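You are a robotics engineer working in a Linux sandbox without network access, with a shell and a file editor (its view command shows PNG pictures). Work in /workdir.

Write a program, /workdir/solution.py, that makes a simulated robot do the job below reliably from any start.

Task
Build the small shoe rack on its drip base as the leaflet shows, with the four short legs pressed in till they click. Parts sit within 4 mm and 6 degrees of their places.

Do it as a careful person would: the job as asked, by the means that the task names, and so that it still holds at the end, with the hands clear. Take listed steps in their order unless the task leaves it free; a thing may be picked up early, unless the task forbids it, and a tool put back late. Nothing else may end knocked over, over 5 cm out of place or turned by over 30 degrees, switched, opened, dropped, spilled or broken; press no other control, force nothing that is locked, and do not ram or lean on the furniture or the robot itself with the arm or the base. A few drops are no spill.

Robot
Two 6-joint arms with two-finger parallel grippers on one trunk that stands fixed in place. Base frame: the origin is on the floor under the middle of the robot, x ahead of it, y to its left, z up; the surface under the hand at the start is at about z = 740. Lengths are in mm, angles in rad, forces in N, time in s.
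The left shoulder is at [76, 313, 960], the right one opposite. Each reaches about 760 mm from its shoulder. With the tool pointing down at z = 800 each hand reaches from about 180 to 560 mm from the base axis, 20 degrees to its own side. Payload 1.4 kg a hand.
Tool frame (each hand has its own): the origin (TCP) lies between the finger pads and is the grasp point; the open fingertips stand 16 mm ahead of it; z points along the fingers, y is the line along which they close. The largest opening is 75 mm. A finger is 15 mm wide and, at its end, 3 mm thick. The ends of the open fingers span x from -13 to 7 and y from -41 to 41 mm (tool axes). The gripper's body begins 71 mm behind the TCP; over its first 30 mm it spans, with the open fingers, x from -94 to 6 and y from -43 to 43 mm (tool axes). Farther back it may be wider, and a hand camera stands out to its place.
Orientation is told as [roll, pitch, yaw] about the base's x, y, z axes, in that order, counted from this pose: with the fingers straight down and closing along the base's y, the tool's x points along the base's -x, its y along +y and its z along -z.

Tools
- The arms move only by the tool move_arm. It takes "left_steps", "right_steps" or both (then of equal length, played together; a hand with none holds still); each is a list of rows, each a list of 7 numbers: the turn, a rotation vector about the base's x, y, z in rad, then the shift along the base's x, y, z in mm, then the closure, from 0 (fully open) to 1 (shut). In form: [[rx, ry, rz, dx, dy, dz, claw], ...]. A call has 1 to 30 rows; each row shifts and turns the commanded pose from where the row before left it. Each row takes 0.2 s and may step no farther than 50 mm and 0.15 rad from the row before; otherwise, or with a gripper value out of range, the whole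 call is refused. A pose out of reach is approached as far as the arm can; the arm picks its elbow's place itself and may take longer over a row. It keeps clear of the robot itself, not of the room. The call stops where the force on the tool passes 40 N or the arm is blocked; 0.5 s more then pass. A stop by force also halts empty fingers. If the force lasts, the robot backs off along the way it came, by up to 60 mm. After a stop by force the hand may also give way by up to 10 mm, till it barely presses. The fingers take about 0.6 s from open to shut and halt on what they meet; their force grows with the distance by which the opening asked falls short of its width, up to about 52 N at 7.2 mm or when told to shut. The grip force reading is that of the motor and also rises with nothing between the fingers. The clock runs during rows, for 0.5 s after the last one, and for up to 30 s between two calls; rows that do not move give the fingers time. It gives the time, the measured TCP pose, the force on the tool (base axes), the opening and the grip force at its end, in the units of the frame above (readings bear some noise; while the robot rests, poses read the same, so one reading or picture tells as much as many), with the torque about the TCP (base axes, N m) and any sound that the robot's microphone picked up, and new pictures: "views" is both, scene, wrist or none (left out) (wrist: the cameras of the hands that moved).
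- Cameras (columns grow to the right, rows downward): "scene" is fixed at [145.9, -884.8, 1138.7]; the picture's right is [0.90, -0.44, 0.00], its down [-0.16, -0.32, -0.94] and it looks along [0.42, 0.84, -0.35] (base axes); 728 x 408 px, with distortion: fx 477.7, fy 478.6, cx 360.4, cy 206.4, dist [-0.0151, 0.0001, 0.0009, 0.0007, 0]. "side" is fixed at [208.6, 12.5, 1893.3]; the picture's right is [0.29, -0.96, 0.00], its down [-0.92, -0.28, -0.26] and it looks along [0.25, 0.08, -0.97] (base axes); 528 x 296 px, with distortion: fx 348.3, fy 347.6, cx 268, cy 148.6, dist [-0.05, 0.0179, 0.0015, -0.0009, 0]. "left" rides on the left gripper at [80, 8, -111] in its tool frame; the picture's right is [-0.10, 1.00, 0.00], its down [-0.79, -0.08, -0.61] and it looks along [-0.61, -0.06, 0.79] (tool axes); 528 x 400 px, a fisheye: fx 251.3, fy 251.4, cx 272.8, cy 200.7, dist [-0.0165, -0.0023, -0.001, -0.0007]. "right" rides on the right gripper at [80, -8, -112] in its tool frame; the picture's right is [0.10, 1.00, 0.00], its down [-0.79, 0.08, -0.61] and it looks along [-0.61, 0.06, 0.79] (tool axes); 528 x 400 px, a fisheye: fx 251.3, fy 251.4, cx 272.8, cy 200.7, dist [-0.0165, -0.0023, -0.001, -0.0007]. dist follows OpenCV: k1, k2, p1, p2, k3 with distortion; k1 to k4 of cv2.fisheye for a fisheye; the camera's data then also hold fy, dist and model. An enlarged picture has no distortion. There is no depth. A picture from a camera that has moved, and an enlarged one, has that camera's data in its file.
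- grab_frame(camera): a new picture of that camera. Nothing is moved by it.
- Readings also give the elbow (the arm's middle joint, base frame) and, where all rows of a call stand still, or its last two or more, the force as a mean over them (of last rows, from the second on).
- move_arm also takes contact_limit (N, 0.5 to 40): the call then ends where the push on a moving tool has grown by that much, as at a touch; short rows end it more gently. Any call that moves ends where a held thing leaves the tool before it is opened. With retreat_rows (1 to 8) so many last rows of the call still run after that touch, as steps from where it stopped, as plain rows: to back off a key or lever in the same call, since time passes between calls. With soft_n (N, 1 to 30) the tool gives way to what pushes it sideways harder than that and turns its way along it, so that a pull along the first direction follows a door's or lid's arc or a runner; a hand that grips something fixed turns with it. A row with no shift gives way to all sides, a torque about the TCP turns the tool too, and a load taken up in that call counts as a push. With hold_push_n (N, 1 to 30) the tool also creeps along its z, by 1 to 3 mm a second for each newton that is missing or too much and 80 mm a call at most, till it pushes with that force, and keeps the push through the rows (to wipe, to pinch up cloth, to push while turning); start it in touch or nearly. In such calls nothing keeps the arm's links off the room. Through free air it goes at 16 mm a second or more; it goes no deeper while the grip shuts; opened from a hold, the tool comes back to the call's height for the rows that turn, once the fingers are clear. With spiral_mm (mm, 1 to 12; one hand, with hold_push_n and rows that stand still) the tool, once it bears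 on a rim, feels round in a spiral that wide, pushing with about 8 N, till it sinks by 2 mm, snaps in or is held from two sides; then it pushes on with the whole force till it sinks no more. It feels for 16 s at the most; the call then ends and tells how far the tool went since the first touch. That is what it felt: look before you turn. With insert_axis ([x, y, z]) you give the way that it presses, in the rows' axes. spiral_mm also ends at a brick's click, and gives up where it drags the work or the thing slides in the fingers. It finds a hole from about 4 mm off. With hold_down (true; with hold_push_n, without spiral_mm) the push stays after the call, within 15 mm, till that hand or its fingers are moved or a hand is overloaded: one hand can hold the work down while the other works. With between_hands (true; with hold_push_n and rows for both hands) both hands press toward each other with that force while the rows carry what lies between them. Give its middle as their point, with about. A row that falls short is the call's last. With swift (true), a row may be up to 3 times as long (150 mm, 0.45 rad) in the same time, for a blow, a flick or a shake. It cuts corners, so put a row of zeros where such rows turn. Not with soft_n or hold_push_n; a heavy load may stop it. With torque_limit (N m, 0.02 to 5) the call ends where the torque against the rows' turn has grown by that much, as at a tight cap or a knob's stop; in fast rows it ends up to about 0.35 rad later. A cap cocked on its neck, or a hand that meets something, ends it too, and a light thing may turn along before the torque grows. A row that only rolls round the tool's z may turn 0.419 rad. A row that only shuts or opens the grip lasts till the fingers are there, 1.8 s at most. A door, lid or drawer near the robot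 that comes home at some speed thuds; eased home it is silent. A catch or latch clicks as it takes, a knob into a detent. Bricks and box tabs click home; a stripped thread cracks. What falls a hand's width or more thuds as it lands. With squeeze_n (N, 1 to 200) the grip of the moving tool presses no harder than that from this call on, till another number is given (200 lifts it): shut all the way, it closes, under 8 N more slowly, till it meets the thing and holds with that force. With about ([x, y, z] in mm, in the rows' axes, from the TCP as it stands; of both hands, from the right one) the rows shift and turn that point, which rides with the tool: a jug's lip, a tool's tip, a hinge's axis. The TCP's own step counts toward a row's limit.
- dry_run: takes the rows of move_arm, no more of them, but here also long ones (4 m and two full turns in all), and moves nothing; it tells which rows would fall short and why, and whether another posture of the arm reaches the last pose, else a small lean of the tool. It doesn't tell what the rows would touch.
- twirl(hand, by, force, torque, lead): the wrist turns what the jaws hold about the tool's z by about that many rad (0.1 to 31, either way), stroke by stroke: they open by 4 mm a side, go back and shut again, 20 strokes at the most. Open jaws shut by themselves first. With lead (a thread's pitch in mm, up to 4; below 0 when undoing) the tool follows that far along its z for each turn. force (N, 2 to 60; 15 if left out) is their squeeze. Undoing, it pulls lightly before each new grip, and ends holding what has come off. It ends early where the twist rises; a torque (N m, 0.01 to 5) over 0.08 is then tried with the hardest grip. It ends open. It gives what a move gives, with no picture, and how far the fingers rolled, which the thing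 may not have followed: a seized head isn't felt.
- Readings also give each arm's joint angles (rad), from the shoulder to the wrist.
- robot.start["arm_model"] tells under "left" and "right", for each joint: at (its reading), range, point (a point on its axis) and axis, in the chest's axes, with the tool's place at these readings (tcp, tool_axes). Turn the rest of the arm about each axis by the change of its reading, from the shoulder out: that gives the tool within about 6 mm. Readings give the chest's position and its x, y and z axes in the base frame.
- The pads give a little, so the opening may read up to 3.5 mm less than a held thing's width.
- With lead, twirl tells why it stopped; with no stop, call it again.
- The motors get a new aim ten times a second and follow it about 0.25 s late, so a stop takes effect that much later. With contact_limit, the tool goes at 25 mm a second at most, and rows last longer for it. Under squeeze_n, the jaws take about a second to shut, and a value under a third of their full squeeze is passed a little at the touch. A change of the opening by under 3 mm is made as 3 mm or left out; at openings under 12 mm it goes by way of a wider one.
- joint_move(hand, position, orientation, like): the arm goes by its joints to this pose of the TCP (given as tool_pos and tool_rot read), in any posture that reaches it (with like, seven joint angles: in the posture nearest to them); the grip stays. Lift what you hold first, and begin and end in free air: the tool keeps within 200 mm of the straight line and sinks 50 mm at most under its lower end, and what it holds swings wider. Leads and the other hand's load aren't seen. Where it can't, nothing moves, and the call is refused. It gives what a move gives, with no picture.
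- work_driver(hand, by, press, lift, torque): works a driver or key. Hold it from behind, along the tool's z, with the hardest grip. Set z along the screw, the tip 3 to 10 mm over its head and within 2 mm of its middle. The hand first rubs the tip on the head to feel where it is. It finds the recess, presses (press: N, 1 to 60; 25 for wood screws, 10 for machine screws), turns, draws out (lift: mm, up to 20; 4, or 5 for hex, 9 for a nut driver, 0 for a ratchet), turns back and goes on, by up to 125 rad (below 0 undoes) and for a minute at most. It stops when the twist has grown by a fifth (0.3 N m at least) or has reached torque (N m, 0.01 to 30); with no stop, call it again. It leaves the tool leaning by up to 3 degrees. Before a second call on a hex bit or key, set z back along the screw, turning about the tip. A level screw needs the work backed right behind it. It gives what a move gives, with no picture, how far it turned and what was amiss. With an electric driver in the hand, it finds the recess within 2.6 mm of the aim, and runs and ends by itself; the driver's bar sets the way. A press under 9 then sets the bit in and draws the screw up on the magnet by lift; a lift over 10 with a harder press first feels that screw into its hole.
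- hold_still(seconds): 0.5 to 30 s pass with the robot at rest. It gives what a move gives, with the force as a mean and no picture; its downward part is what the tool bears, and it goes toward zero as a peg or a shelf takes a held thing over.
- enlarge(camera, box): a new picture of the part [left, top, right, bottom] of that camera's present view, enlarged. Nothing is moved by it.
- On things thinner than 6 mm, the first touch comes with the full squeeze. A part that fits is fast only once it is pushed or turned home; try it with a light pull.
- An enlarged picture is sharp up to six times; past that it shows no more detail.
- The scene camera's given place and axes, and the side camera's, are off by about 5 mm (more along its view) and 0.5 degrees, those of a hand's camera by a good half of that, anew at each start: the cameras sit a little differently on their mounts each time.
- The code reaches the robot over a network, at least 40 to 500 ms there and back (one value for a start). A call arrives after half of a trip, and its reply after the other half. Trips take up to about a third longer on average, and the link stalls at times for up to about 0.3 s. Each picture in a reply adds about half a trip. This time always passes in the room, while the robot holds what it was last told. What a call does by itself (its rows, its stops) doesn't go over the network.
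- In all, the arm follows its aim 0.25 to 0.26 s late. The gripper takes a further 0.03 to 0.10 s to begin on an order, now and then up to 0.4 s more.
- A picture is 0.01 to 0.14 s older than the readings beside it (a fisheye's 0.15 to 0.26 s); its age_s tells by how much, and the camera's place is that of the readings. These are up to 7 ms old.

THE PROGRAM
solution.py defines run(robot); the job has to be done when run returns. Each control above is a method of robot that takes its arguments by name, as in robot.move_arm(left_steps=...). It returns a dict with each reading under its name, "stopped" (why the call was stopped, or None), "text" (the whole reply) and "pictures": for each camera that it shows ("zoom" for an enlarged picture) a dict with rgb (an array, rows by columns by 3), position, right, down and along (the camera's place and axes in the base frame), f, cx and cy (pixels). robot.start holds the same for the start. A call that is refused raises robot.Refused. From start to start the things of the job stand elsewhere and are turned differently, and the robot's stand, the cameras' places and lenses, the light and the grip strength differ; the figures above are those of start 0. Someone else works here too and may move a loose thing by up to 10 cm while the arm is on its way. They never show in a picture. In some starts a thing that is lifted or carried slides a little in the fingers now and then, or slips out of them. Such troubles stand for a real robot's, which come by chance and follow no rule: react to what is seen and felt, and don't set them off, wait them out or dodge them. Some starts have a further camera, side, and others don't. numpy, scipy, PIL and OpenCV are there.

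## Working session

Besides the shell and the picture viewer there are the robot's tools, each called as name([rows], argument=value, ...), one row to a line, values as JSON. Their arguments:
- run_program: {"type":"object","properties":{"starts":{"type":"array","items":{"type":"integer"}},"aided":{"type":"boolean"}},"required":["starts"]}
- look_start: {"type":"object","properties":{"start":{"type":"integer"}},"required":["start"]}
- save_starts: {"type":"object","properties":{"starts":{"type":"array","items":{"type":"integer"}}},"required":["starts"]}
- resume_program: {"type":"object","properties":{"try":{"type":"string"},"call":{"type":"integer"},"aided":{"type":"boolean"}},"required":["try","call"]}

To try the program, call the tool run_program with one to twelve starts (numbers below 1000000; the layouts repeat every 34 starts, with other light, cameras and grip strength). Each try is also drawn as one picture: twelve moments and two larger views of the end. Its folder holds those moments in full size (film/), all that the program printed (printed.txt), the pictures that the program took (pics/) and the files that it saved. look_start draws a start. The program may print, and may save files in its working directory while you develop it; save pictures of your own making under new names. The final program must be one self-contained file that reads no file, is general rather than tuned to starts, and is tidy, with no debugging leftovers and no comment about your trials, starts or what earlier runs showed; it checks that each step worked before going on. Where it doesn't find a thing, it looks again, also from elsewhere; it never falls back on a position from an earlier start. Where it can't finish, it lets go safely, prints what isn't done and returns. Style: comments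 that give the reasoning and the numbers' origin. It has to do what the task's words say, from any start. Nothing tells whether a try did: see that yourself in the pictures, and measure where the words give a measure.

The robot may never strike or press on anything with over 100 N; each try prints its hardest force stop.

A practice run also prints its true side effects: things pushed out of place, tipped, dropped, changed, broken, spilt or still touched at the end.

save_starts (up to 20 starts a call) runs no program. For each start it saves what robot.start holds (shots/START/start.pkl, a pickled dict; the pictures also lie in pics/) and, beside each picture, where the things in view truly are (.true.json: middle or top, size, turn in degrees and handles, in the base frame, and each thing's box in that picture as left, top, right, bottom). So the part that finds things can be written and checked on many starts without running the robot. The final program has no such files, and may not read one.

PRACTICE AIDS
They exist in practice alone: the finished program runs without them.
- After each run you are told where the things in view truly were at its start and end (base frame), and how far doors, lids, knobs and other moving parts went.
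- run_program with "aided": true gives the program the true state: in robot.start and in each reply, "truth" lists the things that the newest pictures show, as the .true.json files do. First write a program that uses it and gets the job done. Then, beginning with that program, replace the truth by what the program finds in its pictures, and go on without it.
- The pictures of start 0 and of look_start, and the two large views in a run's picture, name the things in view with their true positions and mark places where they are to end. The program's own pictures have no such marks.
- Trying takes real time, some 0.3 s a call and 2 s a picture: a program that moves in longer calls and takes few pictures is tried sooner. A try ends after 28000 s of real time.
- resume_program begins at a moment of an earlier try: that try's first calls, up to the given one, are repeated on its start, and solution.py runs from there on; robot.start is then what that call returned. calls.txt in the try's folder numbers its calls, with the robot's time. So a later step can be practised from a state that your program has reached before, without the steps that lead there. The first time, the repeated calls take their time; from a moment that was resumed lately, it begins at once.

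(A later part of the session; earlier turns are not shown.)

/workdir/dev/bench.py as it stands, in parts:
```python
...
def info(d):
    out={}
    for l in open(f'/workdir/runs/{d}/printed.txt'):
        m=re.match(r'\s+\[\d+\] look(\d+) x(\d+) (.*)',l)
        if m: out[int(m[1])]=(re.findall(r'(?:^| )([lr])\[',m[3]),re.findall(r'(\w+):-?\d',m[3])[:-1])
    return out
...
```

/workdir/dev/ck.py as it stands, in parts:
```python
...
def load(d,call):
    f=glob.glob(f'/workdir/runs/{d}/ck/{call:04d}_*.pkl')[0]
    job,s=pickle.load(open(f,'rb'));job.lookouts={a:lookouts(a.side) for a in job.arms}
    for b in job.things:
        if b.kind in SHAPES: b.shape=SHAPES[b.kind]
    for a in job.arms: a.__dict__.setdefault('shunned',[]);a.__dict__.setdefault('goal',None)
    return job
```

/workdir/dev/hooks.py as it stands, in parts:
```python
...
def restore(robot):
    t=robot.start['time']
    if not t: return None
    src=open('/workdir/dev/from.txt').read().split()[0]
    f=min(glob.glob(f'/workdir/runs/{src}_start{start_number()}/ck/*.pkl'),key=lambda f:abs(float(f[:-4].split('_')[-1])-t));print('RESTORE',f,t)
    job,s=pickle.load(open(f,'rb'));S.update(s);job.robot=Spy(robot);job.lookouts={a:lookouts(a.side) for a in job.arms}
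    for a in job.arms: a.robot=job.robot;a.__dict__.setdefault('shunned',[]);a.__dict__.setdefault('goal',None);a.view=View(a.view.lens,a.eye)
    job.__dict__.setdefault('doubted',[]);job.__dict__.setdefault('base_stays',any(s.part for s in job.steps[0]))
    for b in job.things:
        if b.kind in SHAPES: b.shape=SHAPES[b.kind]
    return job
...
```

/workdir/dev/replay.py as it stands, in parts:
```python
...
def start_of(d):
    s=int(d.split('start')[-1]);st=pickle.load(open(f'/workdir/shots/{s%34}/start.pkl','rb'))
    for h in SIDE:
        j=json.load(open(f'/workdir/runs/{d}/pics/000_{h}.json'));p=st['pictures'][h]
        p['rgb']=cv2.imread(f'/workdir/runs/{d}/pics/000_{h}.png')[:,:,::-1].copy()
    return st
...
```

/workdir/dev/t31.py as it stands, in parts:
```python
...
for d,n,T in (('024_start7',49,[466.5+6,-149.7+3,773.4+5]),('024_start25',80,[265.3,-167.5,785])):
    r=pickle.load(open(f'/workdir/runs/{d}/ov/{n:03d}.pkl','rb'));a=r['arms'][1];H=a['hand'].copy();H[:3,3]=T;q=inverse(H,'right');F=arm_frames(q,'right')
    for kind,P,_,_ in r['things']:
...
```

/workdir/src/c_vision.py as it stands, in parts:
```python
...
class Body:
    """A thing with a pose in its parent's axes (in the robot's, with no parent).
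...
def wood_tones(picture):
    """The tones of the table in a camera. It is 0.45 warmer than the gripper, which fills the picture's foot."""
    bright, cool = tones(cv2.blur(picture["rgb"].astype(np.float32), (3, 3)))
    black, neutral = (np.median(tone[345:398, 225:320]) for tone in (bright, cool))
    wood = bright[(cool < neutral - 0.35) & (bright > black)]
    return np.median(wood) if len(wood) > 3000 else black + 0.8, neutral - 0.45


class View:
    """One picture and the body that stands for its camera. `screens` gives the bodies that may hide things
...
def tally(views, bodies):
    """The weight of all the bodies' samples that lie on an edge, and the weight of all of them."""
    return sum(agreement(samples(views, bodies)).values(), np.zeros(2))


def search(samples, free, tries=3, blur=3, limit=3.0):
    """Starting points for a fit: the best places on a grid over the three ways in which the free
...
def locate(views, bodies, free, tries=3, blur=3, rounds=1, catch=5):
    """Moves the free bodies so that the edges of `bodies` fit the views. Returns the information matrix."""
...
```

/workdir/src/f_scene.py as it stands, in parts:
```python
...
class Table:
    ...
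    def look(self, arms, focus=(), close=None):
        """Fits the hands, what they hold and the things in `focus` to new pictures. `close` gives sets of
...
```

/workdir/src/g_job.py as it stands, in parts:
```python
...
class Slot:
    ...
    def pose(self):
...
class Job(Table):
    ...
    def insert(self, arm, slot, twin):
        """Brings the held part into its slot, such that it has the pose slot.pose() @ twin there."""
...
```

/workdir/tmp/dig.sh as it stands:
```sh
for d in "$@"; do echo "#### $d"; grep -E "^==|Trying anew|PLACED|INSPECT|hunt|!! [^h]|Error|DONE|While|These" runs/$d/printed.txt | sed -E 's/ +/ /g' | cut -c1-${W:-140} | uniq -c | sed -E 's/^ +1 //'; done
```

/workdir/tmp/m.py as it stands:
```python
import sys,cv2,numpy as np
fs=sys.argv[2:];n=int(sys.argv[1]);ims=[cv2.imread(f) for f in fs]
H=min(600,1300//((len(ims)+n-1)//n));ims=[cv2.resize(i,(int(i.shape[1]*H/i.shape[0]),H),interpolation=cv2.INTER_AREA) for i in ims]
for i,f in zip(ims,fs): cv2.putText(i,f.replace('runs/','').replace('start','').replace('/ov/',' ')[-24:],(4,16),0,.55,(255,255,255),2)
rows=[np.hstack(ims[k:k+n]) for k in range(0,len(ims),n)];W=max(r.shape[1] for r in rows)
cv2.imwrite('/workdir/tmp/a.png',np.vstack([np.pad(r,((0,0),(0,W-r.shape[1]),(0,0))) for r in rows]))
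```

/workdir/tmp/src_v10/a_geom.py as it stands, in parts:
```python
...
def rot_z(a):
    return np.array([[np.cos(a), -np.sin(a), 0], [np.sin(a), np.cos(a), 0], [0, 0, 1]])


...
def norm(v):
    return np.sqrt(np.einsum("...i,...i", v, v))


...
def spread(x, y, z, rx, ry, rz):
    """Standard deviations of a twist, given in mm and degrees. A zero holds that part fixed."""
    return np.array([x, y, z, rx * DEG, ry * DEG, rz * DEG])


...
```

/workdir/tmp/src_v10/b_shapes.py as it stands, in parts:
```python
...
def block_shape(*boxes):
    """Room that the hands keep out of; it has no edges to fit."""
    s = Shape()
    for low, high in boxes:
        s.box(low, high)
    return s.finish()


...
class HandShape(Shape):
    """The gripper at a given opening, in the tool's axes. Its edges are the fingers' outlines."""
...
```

```bash
cd /workdir; cat > tmp/t60.py <<'E'
import sys;sys.path.insert(0,'/workdir/dev')
from replay import *
out=[]
for d in sorted(glob.glob('/workdir/runs/03[0-6]_start*')):
    if not os.path.exists(d+'/printed.txt'): continue
    for l in open(d+'/printed.txt'):
        m=re.search(r'look(\d+) x(\d+)',l)
        if not m: continue
        n=int(m[1])
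        f=f'{d}/ov/{n:03d}.pkl'
        if not os.path.exists(f): continue
        r=pickle.load(open(f,'rb'))
        heldbar=[x['held'] for x in r['arms'] if x['held'] is not None and r['things'][x['held']][0]=='bar']
        foc=re.findall(r' (\w+):[-\d.]+\[',l)
        if heldbar: mode='held'
        elif foc[:1]==['bar'] and len(foc)==2: mode='pick'
        elif len(foc)==4 and foc[2]=='bar': mode='placed'
        else: continue
        class J: pass
        job=Job.__new__(Job);job.surveyed=True
        B=[Body(k,SHAPES.get(k) or block_shape(([0,0,-9],[1,1,-8])),None,T,sg) for k,T,p,sg in r['things']]
        hands=[Body('hand',HandShape(x['width']),None,x['hand']) for x in r['arms']]
        eyes=[Body('eye',None,h,x['eye']) for h,x in zip(hands,r['arms'])]
        V=[]
        for k,p in r['pics']:
            p={**p,'rgb':cv2.imdecode(p['rgb'],1)}
            if not hasattr(eyes[k],'wood'):
                s=os.path.basename(d);eyes[k].wood=wood_tones(start_of(s)['pictures'][['left','right'][k]])
            V.append(View(p,eyes[k],lambda:hands+[b for b in B if b.kind not in('rest','unknown')]))
        if mode=='held': bar=B[heldbar[0]]
        else:
            h=hands[r['pics'][0][0]].pose[:3,3];bar=min((b for b in B if b.kind=='bar'),key=lambda b:norm(b.pose[:3,3]+[0,0,50]-h))
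        res=[];T=bar.rel
        for fit in (0,1):
          for yaw in (0,np.pi):
            bar.put(None,T@pose(rot_z(yaw)),NEW/2 if mode=='pick' else spread(1,1,1,1,1,1))
            if fit: locate(V,[bar],[bar],tries=2)
            h,t=tally(V,[bar]);res.append(h-.5*t)
        print(os.path.basename(d),n,mode,len(V),round(res[0]-res[1]),round(res[2]-res[3]),flush=True)
E
export OMP_NUM_THREADS=1 OPENBLAS_NUM_THREADS=1; grep -n "wood" src/*.py | cut -c1-160 | head; timeout 550 python3 tmp/t60.py > tmp/t60.txt 2>tmp/t60.err; tail -3 tmp/t60.err; for m in pick held placed; do echo $m; grep $m tmp/t60.txt | awk '{printf "%s:%s/%s ", $4,$5,$6}'; echo; done; grep start45 tmp/t60.txt | head -8
```

```text
src/b_shapes.py:193:    """The wooden block with legs, handles and posts. Origin under the middle, +x toward the posts."""
src/c_vision.py:51:def wood_tones(picture):
src/c_vision.py:55:    wood = bright[(cool < neutral - 0.35) & (bright > black)]
src/c_vision.py:56:    return np.median(wood) if len(wood) > 3000 else black + 0.8, neutral - 0.45
src/c_vision.py:63:    GRAIN = 3.0   # and on wood, so much more is its grain
src/c_vision.py:69:        self.bright, self.cool = (tone - np.float32(wood) for tone, wood in zip(tones(self.image), eye.wood))
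src/c_vision.py:70:        # +1 on wood, -1 on all else, 0 where that can't be told: wood in shade looks like its mirror image in
src/c_vision.py:73:        self.wood = np.clip(warm, ramp(self.image[..., 0], 235, 250) - 1, ramp(self.bright, -0.65, -0.25))
src/c_vision.py:120:        """+1 where the bare table should show, -1 where a thing that can't look like wood should, else 0."""
src/c_vision.py:138:        wood = cv2.remap(self.wood, line, None, cv2.INTER_LINEAR)
pick
1:5/3 1:3/2 3:20/20 3:23/22 2:10/11 3:18/17 2:13/16 3:29/29 3:21/21 3:19/19 1:9/9 1:7/7 2:16/16 1:10/9 3:6/-10 1:8/9 3:19/17 3:15/15 3:22/22 3:14/14 2:13/12 1:6/5 2:6/6 1:5/6 3:41/41 3:12/11 2:14/14 1:6/4 2:9/9 1:1/1 1:5/5 1:0/1 1:3/1 1:7/7 1:6/7 1:-11/-11 1:5/6 2:7/6 1:5/4 1:6/6 3:52/51 3:52/53 3:23/22 
held
1:2/1 3:26/27 4:17/15 1:3/4 3:10/12 3:8/11 1:3/2 1:4/4 4:24/23 4:24/22 1:3/3 4:29/29 4:25/23 3:18/17 1:3/2 1:0/0 1:-1/-2 1:-1/-1 1:-1/-1 1:0/0 3:-10/-8 3:26/29 3:29/31 3:-20/-19 3:20/25 3:15/17 3:15/17 4:21/19 
placed
3:10/10 3:16/13 3:12/9 3:9/8 3:12/12 3:23/21 2:3/-3 3:13/11 3:12/10 3:16/14 3:10/8 3:-17/-20 3:10/7 3:14/16 3:15/9 3:14/13 
036_start45 17 pick 1 6 7
036_start45 18 held 3 29 31
036_start45 19 placed 3 10 8
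036_start45 20 pick 1 -11 -11
036_start45 21 held 3 -20 -19
036_start45 22 placed 3 -17 -20
```

```bash
cd /workdir; awk '$5<0 || $6<0' tmp/t60.txt; wc -l tmp/t60.txt; tail -1 tmp/t60.txt; cat tmp/t60.err | tail -3; ls -d runs/03[0-6]*| tr '\n' ' '
```

```text
036_start133 34 pick 3 6 -10
036_start133 66 placed 2 3 -3
036_start37 39 held 1 -1 -2
036_start37 40 held 1 -1 -1
036_start37 41 held 1 -1 -1
036_start37 45 held 3 -10 -8
036_start45 20 pick 1 -11 -11
036_start45 21 held 3 -20 -19
036_start45 22 placed 3 -17 -20
87 tmp/t60.txt
036_start50 56 pick 3 23 22
runs/030_start3 runs/031_start3 runs/032_start3 runs/033_start3 runs/034_start11 runs/034_start12 runs/034_start19 runs/034_start3 runs/034_start43 runs/035_start100 runs/035_start105 runs/035_start133 runs/036_start133 runs/036_start37 runs/036_start45 runs/036_start46 runs/036_start48 runs/036_start50 
```

```bash
cd /workdir; grep -n "look3[5-9] \|look4[0-6] \|^== \|Trying\|PLACED bar\|DROP\|face" runs/036_start37/printed.txt | sed -n 8,45p | cut -c1-210;  python3 tmp/m.py 3 runs/036_start37/ov/045_?.jpg runs/036_start133/ov/034_?.jpg
```

```text
283:      find bar face [ 498. -166.] -17 hit 31/8 worst 15.34
302:== drag cost 0.8 left [158.  73.  34.] z[-0.38 -0.32 -0.87] -> [619. -20.] 99
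347:== leg cost 1.8 right [ 0.  0. 51.] z[ 0.87  0.   -0.5 ] 
359:   [109] !! INJECTED DROP of leg at [727.0, -138.0, 839.1] 0.0
360:Trying anew: the leg slipped out of the fingers.
394:== leg cost 21.2 right [ 0.  0. 51.] z[ 0.94  0.   -0.34] HANDOVER [500.   0. 900.] z[ 0.68  0.68 -0.26] [ 0.  0. 42.] z[ 0.5   0.   -0.87]
418:== leg cost 5.6 left [ 0.  0. 42.] z[ 0.5   0.   -0.87] HANDOVER [500.   0. 900.] z[ 0.26 -0.97 -0.  ] [ 0.  0. 51.] z[ 0.87  0.   -0.5 ]
433:== leg cost 1.3 right [ 0.  0. 51.] z[ 0.87  0.   -0.5 ] 
458:== leg cost 0.8 left [ 0.  0. 42.] z[ 0.64  0.   -0.77] 
495:== leg cost 5.7 left [ 0.  0. 51.] z[ 0.64  0.   -0.77] HANDOVER [500.   0. 900.] z[ 0.84 -0.48 -0.26] [ 0.  0. 51.] z[ 0.64  0.   -0.77]
523:== leg cost 0.6 right [ 0.  0. 51.] z[ 0.64  0.   -0.77] 
547:== leg cost 0.8 left [ 0.  0. 42.] z[ 0.64  0.   -0.77] 
583:== bar cost 2.1 right [ 0.  0. 27.] z[ 0.   -0.64 -0.77] 
596:   [287] !! INJECTED DROP of bar at [663.1, -156.7, 855.6] 0.0
597:Trying anew: the bar slipped out of the fingers.
695:== bar cost 52.6 right [  0. -48.  20.] z[-0.    0.77  0.64] HANDOVER [500.   0. 900.] z[ 0.68  0.68 -0.26] [ 0.  0. 27.] z[ 0.    0.5  -0.87]
700:  [307] look38 x2 r[2.1 -1.6 -0.4 0.0 0.3 0.0] base:0.77[-0.1 -0.1 0.0 0.0 0.0 0.0] bar:0.35[-0.3 -0.2 0.7 -2.3 1.7 -1.3] 1.7s
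712:  [317] look39 x1 l[0.4 -0.6 1.4 0.0 0.1 0.1] hand:-1.00[0.4 -4.4 -3.9 -0.0 0.1 -0.1] base:0.84[0.7 0.0 0.0 0.0 0.0 -0.1] held 0.04[1.4 0.0 1.9 -0.0 0.4 -0.0] 0.8s
713:Trying anew: the bar isn't where it was.
717:== bar cost 33.9 right [  0. -48.  20.] z[-0.    0.77  0.64] HANDOVER [500.   0. 980.] z[ 0.25  0.93 -0.26] [ 0.  0. 27.] z[ 0.    0.64 -0.77]
723:  [322] look40 x1 l[-0.2 -0.1 1.6 0.4 0.1 0.1] hand:-1.00[-1.3 1.4 1.9 0.0 -0.2 -0.0] base:0.82[0.2 0.1 0.0 0.0 0.0 -0.0] held 0.30[1.4 0.0 1.9 -0.0 0.4 -0.0] 0.8s
724:Trying anew: the bar isn't where it was.
728:== bar cost 34.2 right [  0. -48.  20.] z[-0.    0.77  0.64] HANDOVER [500.   0. 980.] z[ 1.  0. -0.] [ 0.  0. 27.] z[ 0.    0.64 -0.77]
734:  [331] look41 x1 l[-1.2 -0.2 -0.3 -0.2 -0.2 -0.0] hand:-1.00[-1.6 -0.3 -4.6 2.1 -0.5 1.4] base:0.81[0.1 -0.1 0.0 0.0 0.0 -0.0] held 0.42[1.4 0.0 1.9 -0.0 0.4 -0.0] 0.8s
743:== restage bar cost 3.6 left [ 0.  0. 27.] z[ 0.    0.64 -0.77] -> [405.  75.] 180
747:  [341] look42 x1 l[-0.3 -0.0 0.4 0.0 -0.2 0.1] base:0.86[0.1 -0.3 0.0 0.0 0.0 -0.0] held 0.63[-12.1 -0.0 2.8 -0.0 15.2 -0.1] 1.0s
757:  [350] look43 x1 l[-0.1 0.3 -0.7 -0.0 -0.1 0.2] bar:0.72[1.0 1.0 0.0 0.0 0.0 -0.1] base:0.81[0.0 -0.1 0.0 0.0 0.0 -0.0] 0.8s
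759:== bar cost 3.5 right [ 0.  0. 27.] z[ 0.   -0.64 -0.77] 
764:  [353] look44 x1 r[-0.8 -0.5 -0.8 -0.1 -0.0 -0.0] bar:0.50[0.2 0.3 0.0 0.0 0.0 0.1] base:0.74[0.0 -0.1 0.0 0.0 0.0 -0.0] 0.9s
782:  [367] look45 x3 r[0.0 0.7 -0.6 -0.0 0.0 -0.1] l[-0.0 -0.4 -0.5 0.1 0.2 -0.2] leg:0.76[-0.6 0.2 -0.0 0.1 0.1 -0.0] leg:0.77[-0.5 0.3 0.1 -0.1 0.1 -0.0] base:0.62[-0.6 0.3 0.0 0.0 0.0 -0.0] held 0.42[3.9 -0
796:  [379] look46 x3 r[0.4 -0.9 -0.6 0.0 0.1 -0.2] l[0.0 0.4 0.5 -0.1 -0.2 0.2] leg:-1.00[0.2 0.0 0.0 -0.1 -0.1 0.0] leg:0.68[0.2 0.0 -0.1 0.0 0.1 0.0] bar:0.48[0.4 -1.1 0.5 -0.3 0.1 0.2] base:0.63[0.1 0.1 0.0
797:    * PLACED bar 0.48 [ 0.6 -1.2  0.8] [-0.1 -1.2  0.1]
799:== bar cost 3.5 left [ 0.  0. 27.] z[ 0.    0.5  -0.87] 
814:   [393] !! INJECTED DROP of bar at [600.4, 139.0, 878.9] 0.0
815:Trying anew: the bar slipped out of the fingers.
953:== bar cost 1.2 left [ 0.  0. 27.] z[ 0.    0.5  -0.87] 
988:    * PLACED bar 0.80 [-0.1  0.3  0.6] [0.1 0.3 0.6]
990:== rod cost 0.8 right [-0. -1.  3.] z[ 0.    0.34 -0.94] 
```

View /workdir/tmp/a.png

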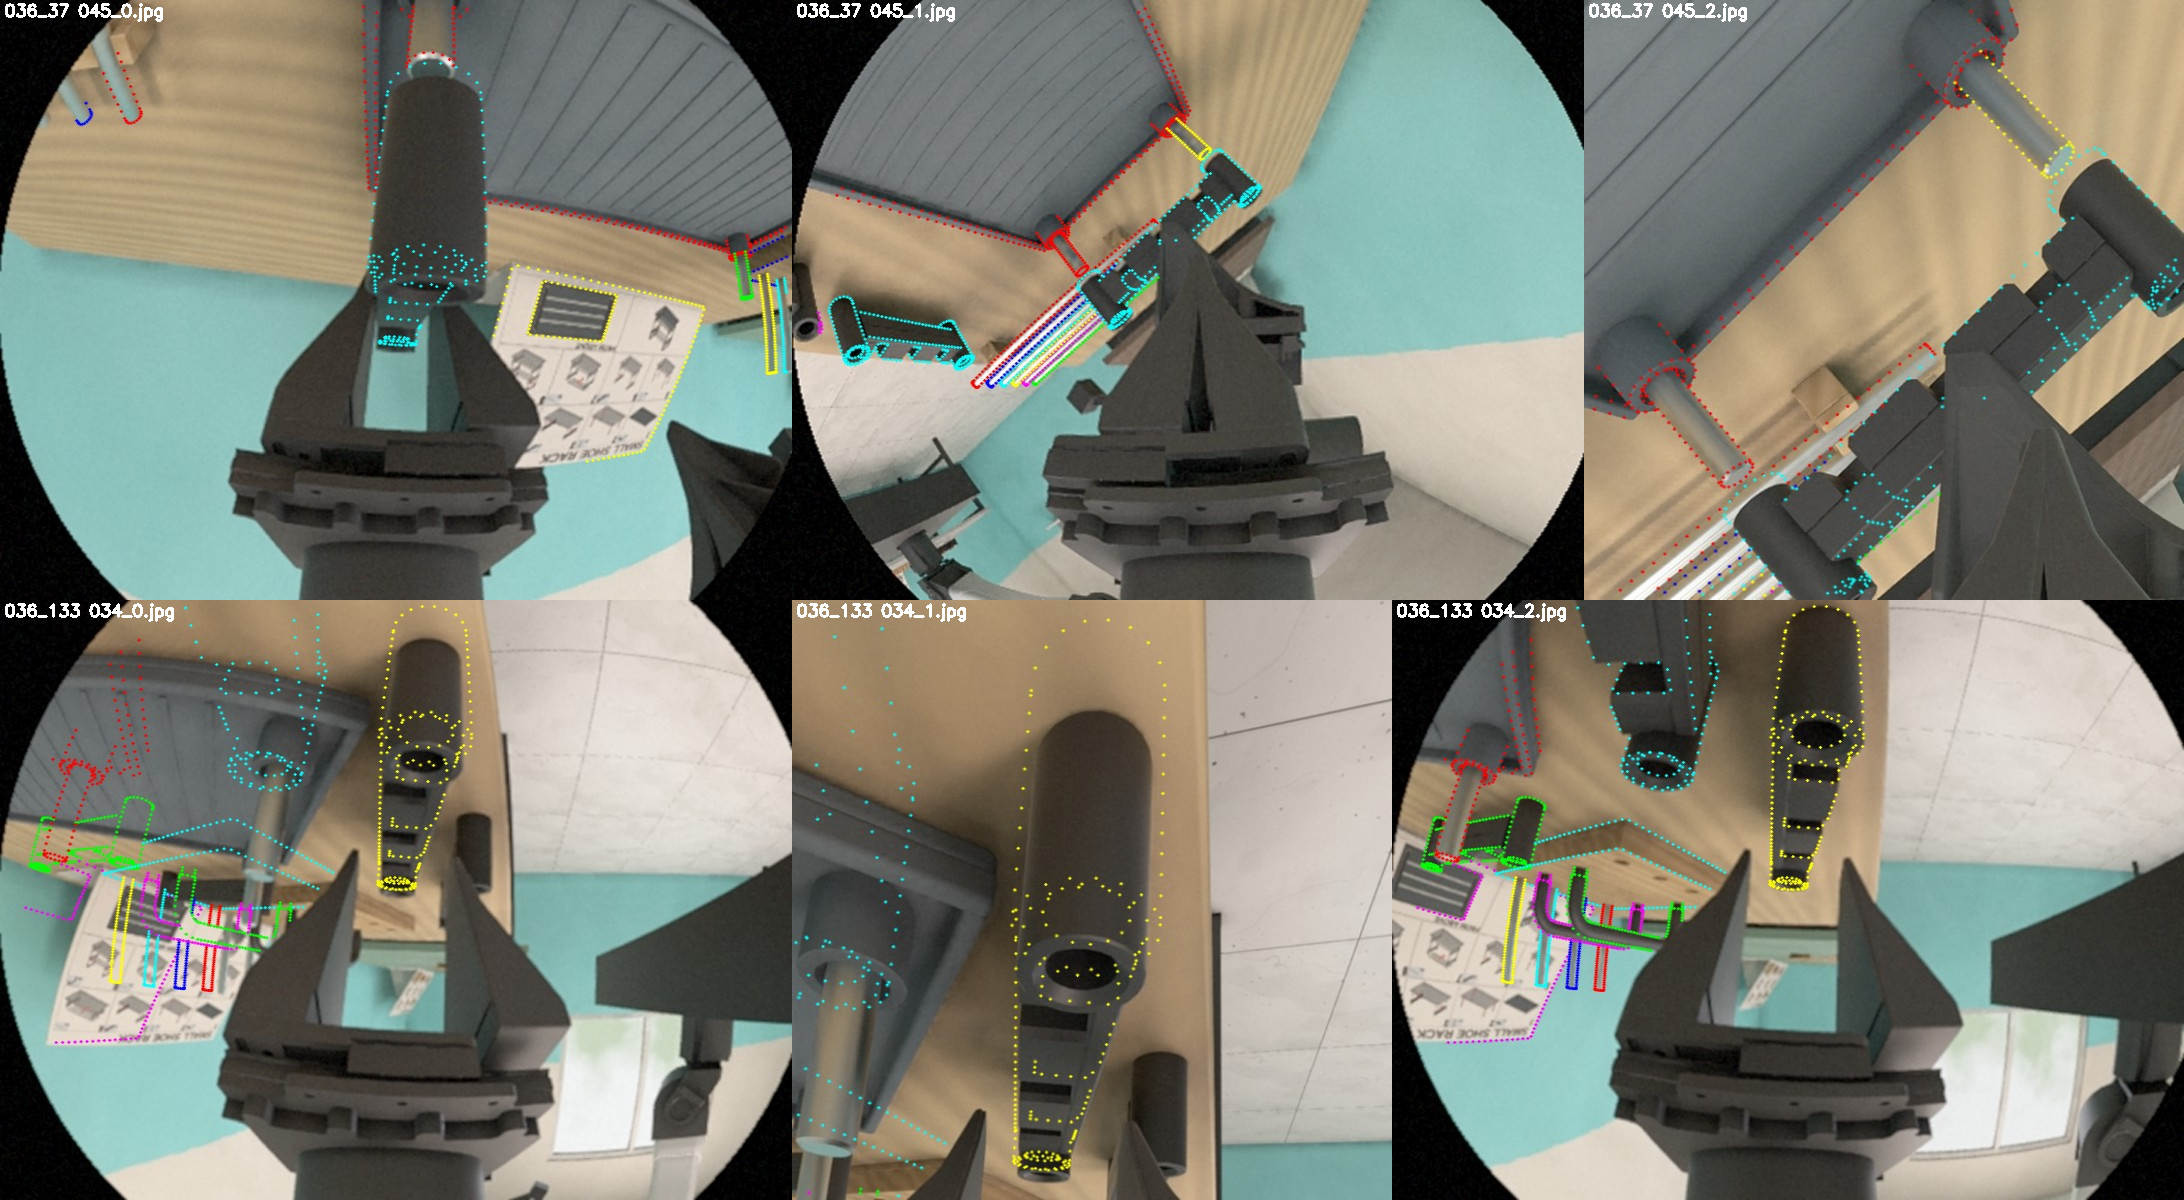

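```bash
cd /workdir; cat src/d_arm.py | sed -n 75,290p; sed -n 128,150p src/b_shapes.py
```

```text
        self.looks = self.looks[1 - self.KEEP:] + [(q, way(forward(q, self.side), true), noise)]
        self.solve()

    def sway(self):
        """How the looks' errors would change if all things were shifted (x, y) or turned over the table."""
        A = np.zeros((len(self.q), 6, 3))
        A[:, 0, 0] = A[:, 1, 1] = A[:, 5, 2] = 1
        A[:, :3, 2] = np.cross(EZ, forward(self.q, self.side)[:, :3, 3])
        return A.reshape(-1, 3)

    def follow_room(self, change):
        errors = (self.sway() @ change).reshape(-1, 6)
        self.looks = [(q, error + more, noise) for (q, error, noise), more in zip(self.looks, errors)]
        self.solve()

    def error(self, q, frames):
        near = (self.likeness(q.reshape(-1, 6), 0) * self.weights.reshape(-1, 6)).sum(1)
        return self.features(frames) @ (self.F.T @ self.weights) + near.reshape(q.shape)

    def true(self, q):
        frames = arm_frames(q, self.side)
        return moved(frames[-1], self.error(q, frames))

    def joints(self, T, rounds=4):
        """The readings at which the tool truly has these poses."""
        q = inverse(T, self.side)
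        for _ in range(rounds):
            q = inverse(moved(T, -self.error(q, arm_frames(q, self.side))), self.side)
        return q

    def doubt(self, q):
        """Standard deviations of the tool's true pose, as a twist in its own axes."""
        frames = arm_frames(q, self.side)
        F, k = self.features(frames), self.covariance(q[None], 0)
        C = F @ F.T + np.diag(self.SMOOTH**2 + self.LOCAL**2) - k @ self.inverse @ k.T
        axes = np.kron(np.eye(2), frames[-1][:3, :3])
        return np.sqrt(np.diag(axes.T @ C @ axes))


class Arm:
    """One arm with its hand and camera. Poses given to it and taken from it are true ones."""
    # From hysteresis loops and from presses on the table: the part of a command that friction swallows,
    # the gears' slack that the readings don't show (both rad), and the joints' stiffness (N mm per rad).
    FRICTION = np.array([4, 13, 8.5, 7, 7.5, 7]) / 1000
    SLACK = np.array([2.8, 0, 0, 0, 1.8, 1]) / 1000
    STIFFNESS = np.array([80, 80, 80, 40, 10, 10]) * 1000.0
    SAG = spread(4, 4, 10, 0.6, 0.6, 0.6)  # how far the tool may rest off its command in free air
    # Swings of the command, in units of FRICTION, that die away and leave each joint amid its play.
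    SHAKE = np.outer([1.7, 1.7, -1.45, -1.45, 1.2, 1.2, -1, -1, 0.8, 0.8, -0.6, -0.6, 0], [1, 1, -1, 1, 1, 1])

    def __init__(self, robot, side):
        self.robot, self.side, self.calibration = robot, side, Calibration(side)
        self.hand = Body("hand")
        self.eye = Body("eye", None, self.hand, MOUNT[side], spread(1.6, 1.6, 3.5, 0.3, 0.3, 0.3))
        self.eye.wood = wood_tones(robot.start["pictures"][side])
        self.grip = Body("grip", None, self.hand)  # how the held part has shifted between the pads
        self.held, self.opening, self.clicked, self.lag = None, 75.0, False, np.zeros(6)
        self.goal, self.shunned = None, []  # joint angles: where it was last sent, and where things went wrong
        self.view = View(robot.start["pictures"][side], self.eye)
        self.take_in(robot.start)
        locate([self.view], [self.hand], [self.eye])  # the fingers in the picture tell how the camera sits
        self.eye.put(self.hand, self.eye.rel, np.zeros(6))
        self.command, self.bias, self.play = forward(self.q, side), np.zeros(6), np.zeros(6)

    def take_in(self, reply):
        self.reply, self.q = reply, inverse(read_pose(reply, self.side), self.side) - self.lag
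        self.width, self.has_looked = reply[self.side + "_grip_width"], False
        self.hand.shape = HandShape(self.width)
        self.reckon()

    def reckon(self):
        self.hand.put(None, self.calibration.true(self.q), 1.5 * self.calibration.doubt(self.q))

    @property
    def pose(self):
        return self.hand.rel

    def balls(self, q, opening=None, loaded=True):
        """The hand, what it holds and the arm's links as balls, for a stack of joint angles."""
        tool = hand_balls(self.width if opening is None else opening)
        if loaded and self.held:
            part = self.held.shape.balls
            tool = np.r_[tool, np.c_[apply(self.grip.rel @ self.held.rel, part[:, :3]), part[:, 3]]]
        frames, true = arm_frames(q, self.side), self.calibration.true(q)
        return np.concatenate([placed(true, tool), placed(true @ np.linalg.solve(frames[-1], frames[3]), WRIST_BALLS),
                               placed(frames[2], FOREARM_BALLS), placed(frames[1], UPPER_ARM_BALLS)], 1)

    def grips(self, kind):
        """The grips on a part of this kind; for the held part, as it has shifted between the pads."""
        return GRIPS[kind][0] @ inv(self.grip.rel) if self.held else GRIPS[kind][0]

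    def dislike(self, q):
        """A cost for postures within about half a rad of those that went wrong, so that a new try differs."""
        return sum(3 * np.exp(-norm(q - bad) ** 2 / 0.3) for bad in self.shunned)

    def aims(self, angles):
        """The commands for these joint angles. The bias is a shift in the room's axes and a turn in the tool's."""
        return shift(*self.bias[:3]) @ forward(np.array(angles), self.side) @ pose(turn(self.bias[3:]))

    def learn(self, missing):
        """Adds to the bias what the joints are missing, but no more than 12 mm or 2 degrees at a time."""
        now, wanted = forward(np.array([self.q, self.q + missing]), self.side)
        more = np.r_[way(now, wanted)[:3], untwist(inv(now) @ wanted)[3:]]
        self.bias = self.bias + more / max(1, norm(more[:3]) / 12, norm(more[3:]) / (2 * DEG))

    def send(self, commands):
        """Plays these commanded poses, one a row; rows that would be too long are split."""
        rows = []
        for T in commands:
            step = way(self.command, T)
            n = int(max(norm(step[:3]) / 49, norm(step[3:]) / 0.145)) + 1
            rows += [[*(step[3:] / n).tolist(), *(step[:3] / n).tolist(), 1 - self.opening / 75.5]] * n
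            self.command = T
        for k in range(0, len(rows), 30):
            self.heed(self.robot.move_arm(**{self.side + "_steps": rows[k:k + 30]}))

    def heed(self, reply):
        """Takes in the reply to a move, and raises what went wrong in it."""
        self.take_in(reply)
        self.clicked |= "snap" in reply["text"]
        if reply["stopped"]:  # the robot goes on from where it has stopped
            self.command, self.bias, self.play = read_pose(reply, self.side), np.zeros(6), np.zeros(6)
        if self.held and self.width < WIDTH[self.held.kind] - 5:  # the pads give by 3.5 mm at the most
            part, self.held = self.held, None
            part.put(None, part.pose, np.zeros(6))
            raise Dropped(part, "slipped out of the fingers")
        if reply["stopped"]:
            raise Stopped(f"the {self.side} arm was stopped: {reply['stopped']}")

    def lead(self, q, force):
        """The command's lead over q that makes the tool push with this force."""
        return jacobian(arm_frames(q, self.side))[:3].T @ np.array(force, float) / self.STIFFNESS

    def follow(self, path, force=(0, 0, 0), learn=0.6, rest=1):
        """Goes through these joint angles. Each joint's command leads by its friction, in the way that
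        it moves; what is still missing at the end goes into the bias, by the share `learn`."""
        angles, before = [], self.q
        for q in path:
            self.play = np.clip(self.play + (q - before) / 0.0015, -1, 1)
            angles.append(q + self.play * (self.FRICTION + self.SLACK) + self.lead(q, force))
            before = q
        self.lag = self.play * self.SLACK
        self.send(self.aims(angles + angles[-1:] * rest))
        if learn and norm(way(forward(path[-1], self.side), forward(self.q, self.side))[:3]) > 25:
            self.relax()
            raise Trouble(f"the {self.side} arm fell short")
        self.learn(learn * abs(self.play) * (path[-1] - self.q))

    def line(self, T, step=8.0, **how):
        """Moves the tool straight to T, by `step` mm a row."""
        v = way(self.pose, T)
        n = int(max(norm(v[:3]), 200 * norm(v[3:])) / step) + 1
        self.follow(self.calibration.joints(stations(self.pose, T, n)), **how)

    def enter(self, T):
        """Moves straight to T between things, in two halves. Held back by one, it leaves the way it came.
        Friction alone may leave it 10 mm off, but not at a second go."""
        start = self.pose
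        for goal in stations(start, T, 2):
            for limit in (8, 10):
                self.line(goal, step=5)
                if norm(way(self.pose, goal)[:3]) < limit:
                    break
            else:
                self.relax()
                self.line(start, learn=0)
                raise Trouble(f"something is in the {self.side} hand's way")

    def shake(self, T, force=(0, 0, 0), learn=0.75, size=1.0):
        q = self.calibration.joints(T)
        self.play, self.lag = np.zeros(6), np.zeros(6)
        self.send(self.aims(q + self.lead(q, force) + size * self.SHAKE * (self.FRICTION + self.SLACK)))
        self.learn(learn * (q - self.q))

    def miss(self, T, points):
        """How far (level, upright) these points of the tool's axes are from where T would have them."""
        off = apply(T, points) - apply(self.pose, points)
        return norm(off[:, :2]).max(), abs(off[:, 2]).max()

    def settle(self, T, points=((0, 0, 0),), within=0.8, tries=3):
        """Comes to rest at T in free air."""
        for _ in range(tries):
            level, upright = self.miss(T, points)
            if level < within and upright < 3 * within:
                break
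            self.shake(T)

    def set_opening(self, opening):
        if opening != self.opening:
            self.opening = opening
            self.send([self.command] * 4)

    def set_empty_fingers(self, opening):
        before = self.opening
        self.set_opening(opening)
        if self.width > opening + 5:
            self.set_opening(max(before, self.width + 10))
            raise Trouble(f"something is between the {self.side} hand's fingers")

    def relax(self):
        """Takes away any push by commanding the place where the arm is, and forgets what a contact has added
        to the bias. Rows only add to the robot's command; joint_move sets it, whatever it has become."""
        self.bias, self.play = np.clip(self.bias, -self.SAG, self.SAG), np.zeros(6)
        T = self.aims(self.q)
        try:
            reply = self.robot.joint_move(hand=self.side, position=T[:3, 3].tolist(),
                                          orientation=Rotation.from_matrix(T[:3, :3] @ DOWN).as_euler("xyz").tolist(),
                                          like=list(self.reply[self.side + "_joint angles"]))
        except self.robot.Refused:
            self.send(stations(self.command, T, 3))
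        else:
            self.command = T
            self.heed(reply)
def bar_shape(tube=11.0, half=11.0, end=62.0, under=12.3, teeth=36.5, wall_top=35.0, wall=-5.7, gap=5.4,
              hole=6.6, sink=2.8, cone=9.3):
    """Origin under the middle, y along the bar; the three pockets open toward +x."""
    s, floor = Shape(), POCKET_FLOOR
    for y in (-SOCKET_Y, SOCKET_Y):
        s.tube([0, y, 0], [0, y, BAR_HEIGHT], tube, 12, short=4)
        s.ring([0, y, 0], tube, 20)
        s.ring([0, y, BAR_HEIGHT], tube, 20)
        s.ring([0, y, BAR_HEIGHT], cone, 14, 0.2)
        s.ring([0, y, BAR_HEIGHT - sink], hole, 14, 0.8)
    s.box([-half, -end, under], [half, end, floor])
    s.box([-half, -end, floor], [wall, end, wall_top])
    for x, z in ((half, under), (-half, under), (-half, wall_top)):
        s.line([x, -end, z], [x, end, z], 26)
    sides = [-end]
    for y in (-POCKET_PITCH, 0, POCKET_PITCH):
        sides += [y - gap, y + gap]
        for x, z in ((half, floor), (wall, wall_top)):
            s.line([x, y - gap, z], [x, y + gap, z], 3, 0.6)
        for k in (-gap, gap):
            s.line([half, y + k, floor], [half, y + k, teeth - 2], 3, 0.5)
            s.line([half, y + k, teeth - 2], [wall, y + k, teeth - 2], 4, 0.5)
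    sides.append(end)
```

```bash
cd /workdir; grep -n "WAY_IN\[\"rod\"\] =\|for place in way_in" -A1 tmp/src_v10/g_job.py runs/035_start100/solution.py | cut -c1-200; sed -n 1,110p src/a_geom.py | grep -v "^$" | cut -c1-140 | grep -A4 "^def \(untwist\|way\|twist\|moved\)\|^class"; grep -n "class .*Trouble\|class .*Missing\|class Dr" -A6 src/d_arm.py src/a_geom.py | cut -c1-150 | head -50
```

```text
tmp/src_v10/g_job.py:20:WAY_IN["rod"] = [shift(0, -5, 28) @ SLANT, shift(0, -5, 12) @ SLANT, shift(0, 2.5, 12) @ SLANT, shift(0, 2, 4)]
tmp/src_v10/g_job.py-21-
--
tmp/src_v10/g_job.py:207:            for place in way_in[1:]:
tmp/src_v10/g_job.py-208-                arm.line(tool(place), step=2, learn=0)
--
runs/035_start100/solution.py:2108:WAY_IN["rod"] = [shift(0, -5, 28) @ SLANT, shift(0, -5, 12) @ SLANT, shift(0, 2.5, 12) @ SLANT, shift(0, 2, 4)]
runs/035_start100/solution.py-2109-
--
runs/035_start100/solution.py:2294:            for place in way_in[1:]:
runs/035_start100/solution.py-2295-                arm.line(tool(place), step=2, learn=0)
def twist(v):
    return pose(turn(v[3:]), v[:3])
def untwist(T):
    return np.r_[T[:3, 3], turn_vector(T[:3, :3])]
def moved(T, v):
    """Poses shifted by v[:3] and turned by v[3:] about their own origins, both in the robot's axes."""
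    T = T.copy()
    T[..., :3, :3] = turn(v[..., 3:]) @ T[..., :3, :3]
    T[..., :3, 3] += v[..., :3]
--
def way(A, B):
    """The v for which moved(A, v) is B."""
    return np.r_[B[:3, 3] - A[:3, 3], turn_vector(B[:3, :3] @ A[:3, :3].T)]
def stations(A, B, n):
    """n poses on the straight way from A to B; the last is B."""
src/d_arm.py:5:class Trouble(Exception):
src/d_arm.py-6-    """A step didn't go as it was meant to."""
src/d_arm.py-7-
src/d_arm.py-8-
src/d_arm.py:9:class Missing(Trouble):
src/d_arm.py-10-    """A thing doesn't show where it should."""
src/d_arm.py-11-
src/d_arm.py-12-    def __init__(self, body, what="isn't where it was"):
src/d_arm.py-13-        super().__init__(f"the {body.kind} {what}")
src/d_arm.py-14-        self.body = body
src/d_arm.py-15-
--
src/d_arm.py:17:class Dropped(Missing):
src/d_arm.py-18-    """A part has slipped out of the fingers."""
src/d_arm.py-19-
src/d_arm.py-20-
src/d_arm.py:21:class Stopped(Trouble):
src/d_arm.py-22-    """The robot has ended a move by itself."""
src/d_arm.py-23-
src/d_arm.py-24-
src/d_arm.py:25:class DeadEnd(Trouble):
src/d_arm.py-26-    """Trying again won't help."""
src/d_arm.py-27-
src/d_arm.py-28-
src/d_arm.py-29-class Calibration:
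src/d_arm.py-30-    """Learns from each look where the tool truly is for given joint readings (a Gaussian process).
src/d_arm.py-31-
```

```bash
cd /workdir; cp -r src tmp/src_v11; tail -22 runs/041_start45/printed.txt | cut -c1-170; sed -n 150,302p src/e_plan.py
```

```text
Traceback (most recent call last):
  File "solution.py", line 15, in run
    job.work();msg='DONE'
    ~~~~~~~~^^
  File "/workdir/src/g_job.py", line 633, in work
    self.build()
    ~~~~~~~~~~^^
  File "/workdir/src/g_job.py", line 593, in build
    raise DeadEnd(str(trouble or "the next part can't be brought to its place"))
dbg.DeadEnd: the rod doesn't go in
    [989] relax l [-0.1 0.2 -0.6 0.1 0.0 0.2] bias [0.8 -2.5 3.6 -0.2 -0.5 0.2] F [ 1. -0.  1.]
    [990] relax r [-0.5 -0.6 0.6 -0.0 0.3 0.1] bias [0.5 0.3 0.8 -0.1 -0.1 0.2] F [-1. -1.  0.]
While leaving: no free way for the left arm.
    [992] relax l [-0.0 -0.1 0.2 -0.1 -0.0 -0.0] bias [0.8 -2.5 3.6 -0.2 -0.5 0.2] F [-0. -0. -1.]
    [993] relax r [0.6 0.7 0.2 -0.0 0.0 0.0] bias [1.0 0.2 0.1 -0.0 -0.0 -0.0] F [-1.  0. -1.]
While leaving: no free way for the left arm.
    [994] relax l [0.0 -0.2 0.1 0.0 0.0 -0.0] bias [0.8 -2.5 3.6 -0.2 -0.5 0.2] F [ 1.  1. -0.]
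    [995] relax r [0.4 0.4 0.1 -0.0 0.0 0.1] bias [1.0 0.2 0.1 -0.0 -0.0 -0.0] F [-1. -0.  0.]
While leaving: no free way for the left arm.
    [996] relax l [0.0 -0.1 0.2 0.0 0.0 -0.0] bias [0.8 -2.5 3.6 -0.2 -0.5 0.2] F [-0. -0. -0.]
    [997] relax r [0.2 0.4 0.1 -0.0 0.0 0.1] bias [1.0 0.2 0.1 -0.0 -0.0 -0.0] F [-0. -0. -1.]
                                                                                                                                                                          
        balls = arm.balls(q, WIDTH[kind] + 2 * MARGIN, loaded=False)
        gap = np.min([clearance(balls + [0, 0, z, 0], bodies) for z in (0, 18, LIFT[kind])], 0)
        cost[good] += gap_cost(gap) + arm.dislike(q)
    return (cost + extra).min(0), place @ twins[(cost + extra).argmin(0)]


def crowding(kind):
    """For each grip, a cost for taking up the half of the part that the other hand needs in a handover."""
    balls = placed(GRIPS[kind][0], hand_balls(WIDTH[kind]))
    along = balls[..., 1] if kind in ("handle", "rod", "bar") else SHAPES[kind].high[2] / 2 - balls[..., 2]
    return np.maximum((along + balls[..., 3]).max(1) + 6, 0) / 10


def meeting_poses(side, bodies):
    """Tool poses in the free room before the chest, where both hands reach with ease, and their costs: a part
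    that slips should fall on the table, and not far."""
    places = np.array([[[x, 0, z, 110]] for x in (330, 420, 500) for z in (900, 980, 1060, 1140)], float)
    gaps = clearance(places, bodies)
    places = places[gaps >= min(gaps.max(), 0), 0, :3]
    turns = [aim(-SIDE[side] * yaw * DEG, tilt * DEG) @ rot_z(roll * DEG)
             for yaw in range(0, 91, 15) for tilt in range(15, 106, 15) for roll in range(-105, 106, 15)]
    costs = (places[:, 2] - 900) / 300 + ramp(places[:, 0] - front_of(bodies), 60, 0)
    return np.array([pose(R, place) for place in places for R in turns]), np.repeat(costs, len(turns))


def front_of(bodies):
    """The least x to which the table is known to reach."""
    return min(b.corners()[:, 0].min() for b in bodies if b.parent is None)


def parked(arm):
    """Joint angles with the hand high up and off to its own side."""
    k = SIDE[arm.side]
    return inverse(pose(aim(k * 10 * DEG, 30 * DEG), [350, k * 430, 1060]), arm.side)


def plan_handover(giver, taker, kind, grip, wanted, bodies):
    """The giver holds a part by `grip`; `wanted` is what each grip would cost the taker afterward.
    Returns the cost, the giver's pose, and the part's twin and the grip for the taker."""
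    grips, opening = GRIPS[kind][0], WIDTH[kind] + 2 * MARGIN
    choice = [k for k in np.argsort(wanted + crowding(kind))[:24] if np.isfinite(wanted[k])]
    pairs = np.array(list(itertools.product(range(len(TWINS[kind])), choice)), int).reshape(-1, 2)
    relative = inv(grip) @ TWINS[kind][pairs[:, 0]] @ grips[pairs[:, 1]]
    balls = np.r_[hand_balls(WIDTH[kind]), hand_balls(opening)[:52]]
    cost = wanted[pairs[:, 1]]
    for width in (WIDTH[kind], opening):  # lifted by 2 m, the table doesn't count
        gap = clearance(placed(raised(relative, 2000), hand_balls(width)), [], balls + [0, 0, 2000, 0])
        cost = cost + gap_cost(gap - 3) / 2
    best = [k for k in np.argsort(cost)[:150] if np.isfinite(cost[k])]
    meetings, own = meeting_poses(giver.side, bodies)
    q = giver.calibration.joints(meetings, 2)
    own = own + posture_cost(q) + giver.dislike(q)
    meetings, own = (part[np.argsort(own)[:1500]] for part in (meetings, own))
    q = inverse(meetings[:, None] @ relative[best], taker.side)
    total = own[:, None] + cost[best] + posture_cost(q) + taker.dislike(q)
    results = []
    for i, j in zip(*np.unravel_index(np.argsort(total, None)[:min(120, np.isfinite(total).sum())], total.shape)):
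        tools = meetings[i] @ relative[best[j]] @ np.array([np.eye(4), shift(0, 0, -45)])
        mine, theirs = giver.calibration.joints(meetings[i:i + 1]), taker.calibration.joints(tools)
        fixed, moving = giver.balls(mine, opening, loaded=False), taker.balls(theirs, opening)
        room = min(clearance(fixed, bodies).min(), clearance(moving, bodies).min(),
                   clearance(moving[:, -2 - LINKS:], [], fixed[0]).min(), clearance(fixed[:, -2 - LINKS:], [], moving[0]).min())
        if room > 20:  # a taker that has to get around the giver may find no way
            coming = taker.balls(np.linspace(parked(taker), theirs[1], 15), opening)
            around_giver = 4 * (clearance(coming, [], fixed[0]).min() < 5)
            twin, k = pairs[best[j]]
            results.append((own[i] + cost[best[j]] + (posture_cost(theirs) + taker.dislike(theirs)).mean() + around_giver,
                            meetings[i], TWINS[kind][twin], grips[k]))
            if len(results) > 5 and not around_giver:
                break
    return min(results, key=lambda r: r[0], default=(np.inf,))


def waypoints(arm, ends, count):
    """Joint angles through which a way between two ends may lead: poses above and behind them, and `count`
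    random ones, each between the ends and around them."""
    rng, tools = np.random.default_rng(len(arm.shunned)), arm.calibration.true(ends)
    poses = [moved(T, np.r_[up * EZ - back * unit((T[:3, 3] - arm_foot(arm.side)) * [1, 1, 0]), 0, 0, 0])
             for T in tools for up, back in ((25, 0), (60, 0), (110, 0), (25, 40), (70, 70), (150, 50), (200, 120))]
    poses += [T @ shift(0, 0, -back) for T in tools for back in (40, 100)]
    steps = rng.normal([-20, 0, 50, 0, 0, 0], [60, 60, 50, 0.2, 0.2, 0.2], (count, 6)) * rng.uniform(0.2, 2, (count, 1))
    around = arm.calibration.joints(np.r_[poses, moved(tools[np.arange(count) % 2], steps)])
    between = ends[0] + rng.random((count, 1)) * (ends[1] - ends[0])
    between += rng.normal([0, -0.3, -0.1, 0, 0, 0], [0.2, 0.25, 0.3, 0.4, 0.2, 0.3], (count, 6))
    return np.clip(np.r_[around, between], JOINT_LOW + 0.03, JOINT_HIGH - 0.03)


def hazard(arm, q, bodies):
    """How ill the held part would fall at these joint angles: off the table's front, out of reach, or far down."""
    if not arm.held:
        return np.zeros(len(q))
    x, _, z = placed(arm.calibration.true(q) @ arm.grip.rel @ arm.held.rel, arm.held.shape.balls).T[:3]
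    return 6 * ramp(x.min(0) - front_of(bodies), 90, -30) ** 2 + 2 * ramp(x.mean(0), 600, 720) + (z.min(0) - TABLE) / 150


def cheapest(costs, passable, rounds):
    """The cheapest passable chain of legs from node 0 to node 1, or None. Only the legs of the chain that
    is the cheapest so far are checked; blocked ones are struck from the costs."""
    for _ in range(rounds):
        before, route = dijkstra(costs, indices=0, return_predecessors=True)[1], [1]
        if before[1] < 0:
            break
        while route[0]:
            route.insert(0, before[route[0]])
        for a, b in zip(route, route[1:]):
            if not passable(a, b):
                costs[a] *= 1.03  # the other legs from there are likely blocked as well
                costs[a, b] = costs[b, a] = 0
                break
        else:
            return route
    return None


def plan_route(arm, goal, bodies, other, opening=None):
    """Corners (joint angles) of a free way from where the arm is to `goal`: the shortest and safest through
    some waypoints, checked leg by leg, and as far from all things as can be. None if there is none."""
    ends, fixed = np.array([arm.q, goal]), other.balls(other.q[None])[0]
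    levers = np.array([500, 500, 400, 250, 200, 130])  # mm that the hand moves for one rad of each joint

    def gaps(q):
        balls = arm.balls(q, opening)
        load = balls[:, len(hand_balls(0)):-LINKS]  # the robot's body doesn't reach past x = 150
        return np.minimum(np.minimum(clearance(balls, bodies, fixed), stand_gap(q) - 6),
                          (load[..., 0] - load[..., 3]).min(1, initial=np.inf) - 150)

    def free(q, wanted):
        """Near the ends, the gap has only to grow from what it is there."""
        return gaps(q) >= np.minimum((tight + wanted / 130 * cdist(q * levers, ends * levers)).min(1), wanted)

    tight = gaps(ends) - 1.5
    for wanted, count in ((20, 30), (11, 60), (4, 120)):
        nodes = waypoints(arm, ends, count)
        nodes = np.r_[ends, nodes[free(nodes, wanted)]]
        lengths = cdist(nodes * levers, nodes * levers)
        costs, risks = 40 + lengths, hazard(arm, nodes, bodies)
        passable = functools.cache(lambda a, b: free(np.linspace(nodes[a], nodes[b], 4 + int(lengths[a, b] / 14)), wanted).all())
        route = cheapest(costs, passable, 5 * count)
        if route:
            return nodes[cheapest(costs * (1 + (risks + risks[:, None]) / 2), passable, 5 * count) or route]
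    return None


def eased(arm, corners):
    """Rows along the corners that start and end each leg gently, so that no corner is cut."""
    path = []
    for a, b in zip(corners, corners[1:]):
        balls = arm.balls(np.linspace(a, b, 6))[..., :3]
        length, done = max(norm(np.diff(balls, axis=0)).max(1).sum(), 1e-3), 0.0
        while done < length:
            done += min(7 + 0.7 * done, 5 + 0.45 * (length - done), 45)
            path.append(a + (b - a) * min(done / length, 1))
    return path
```

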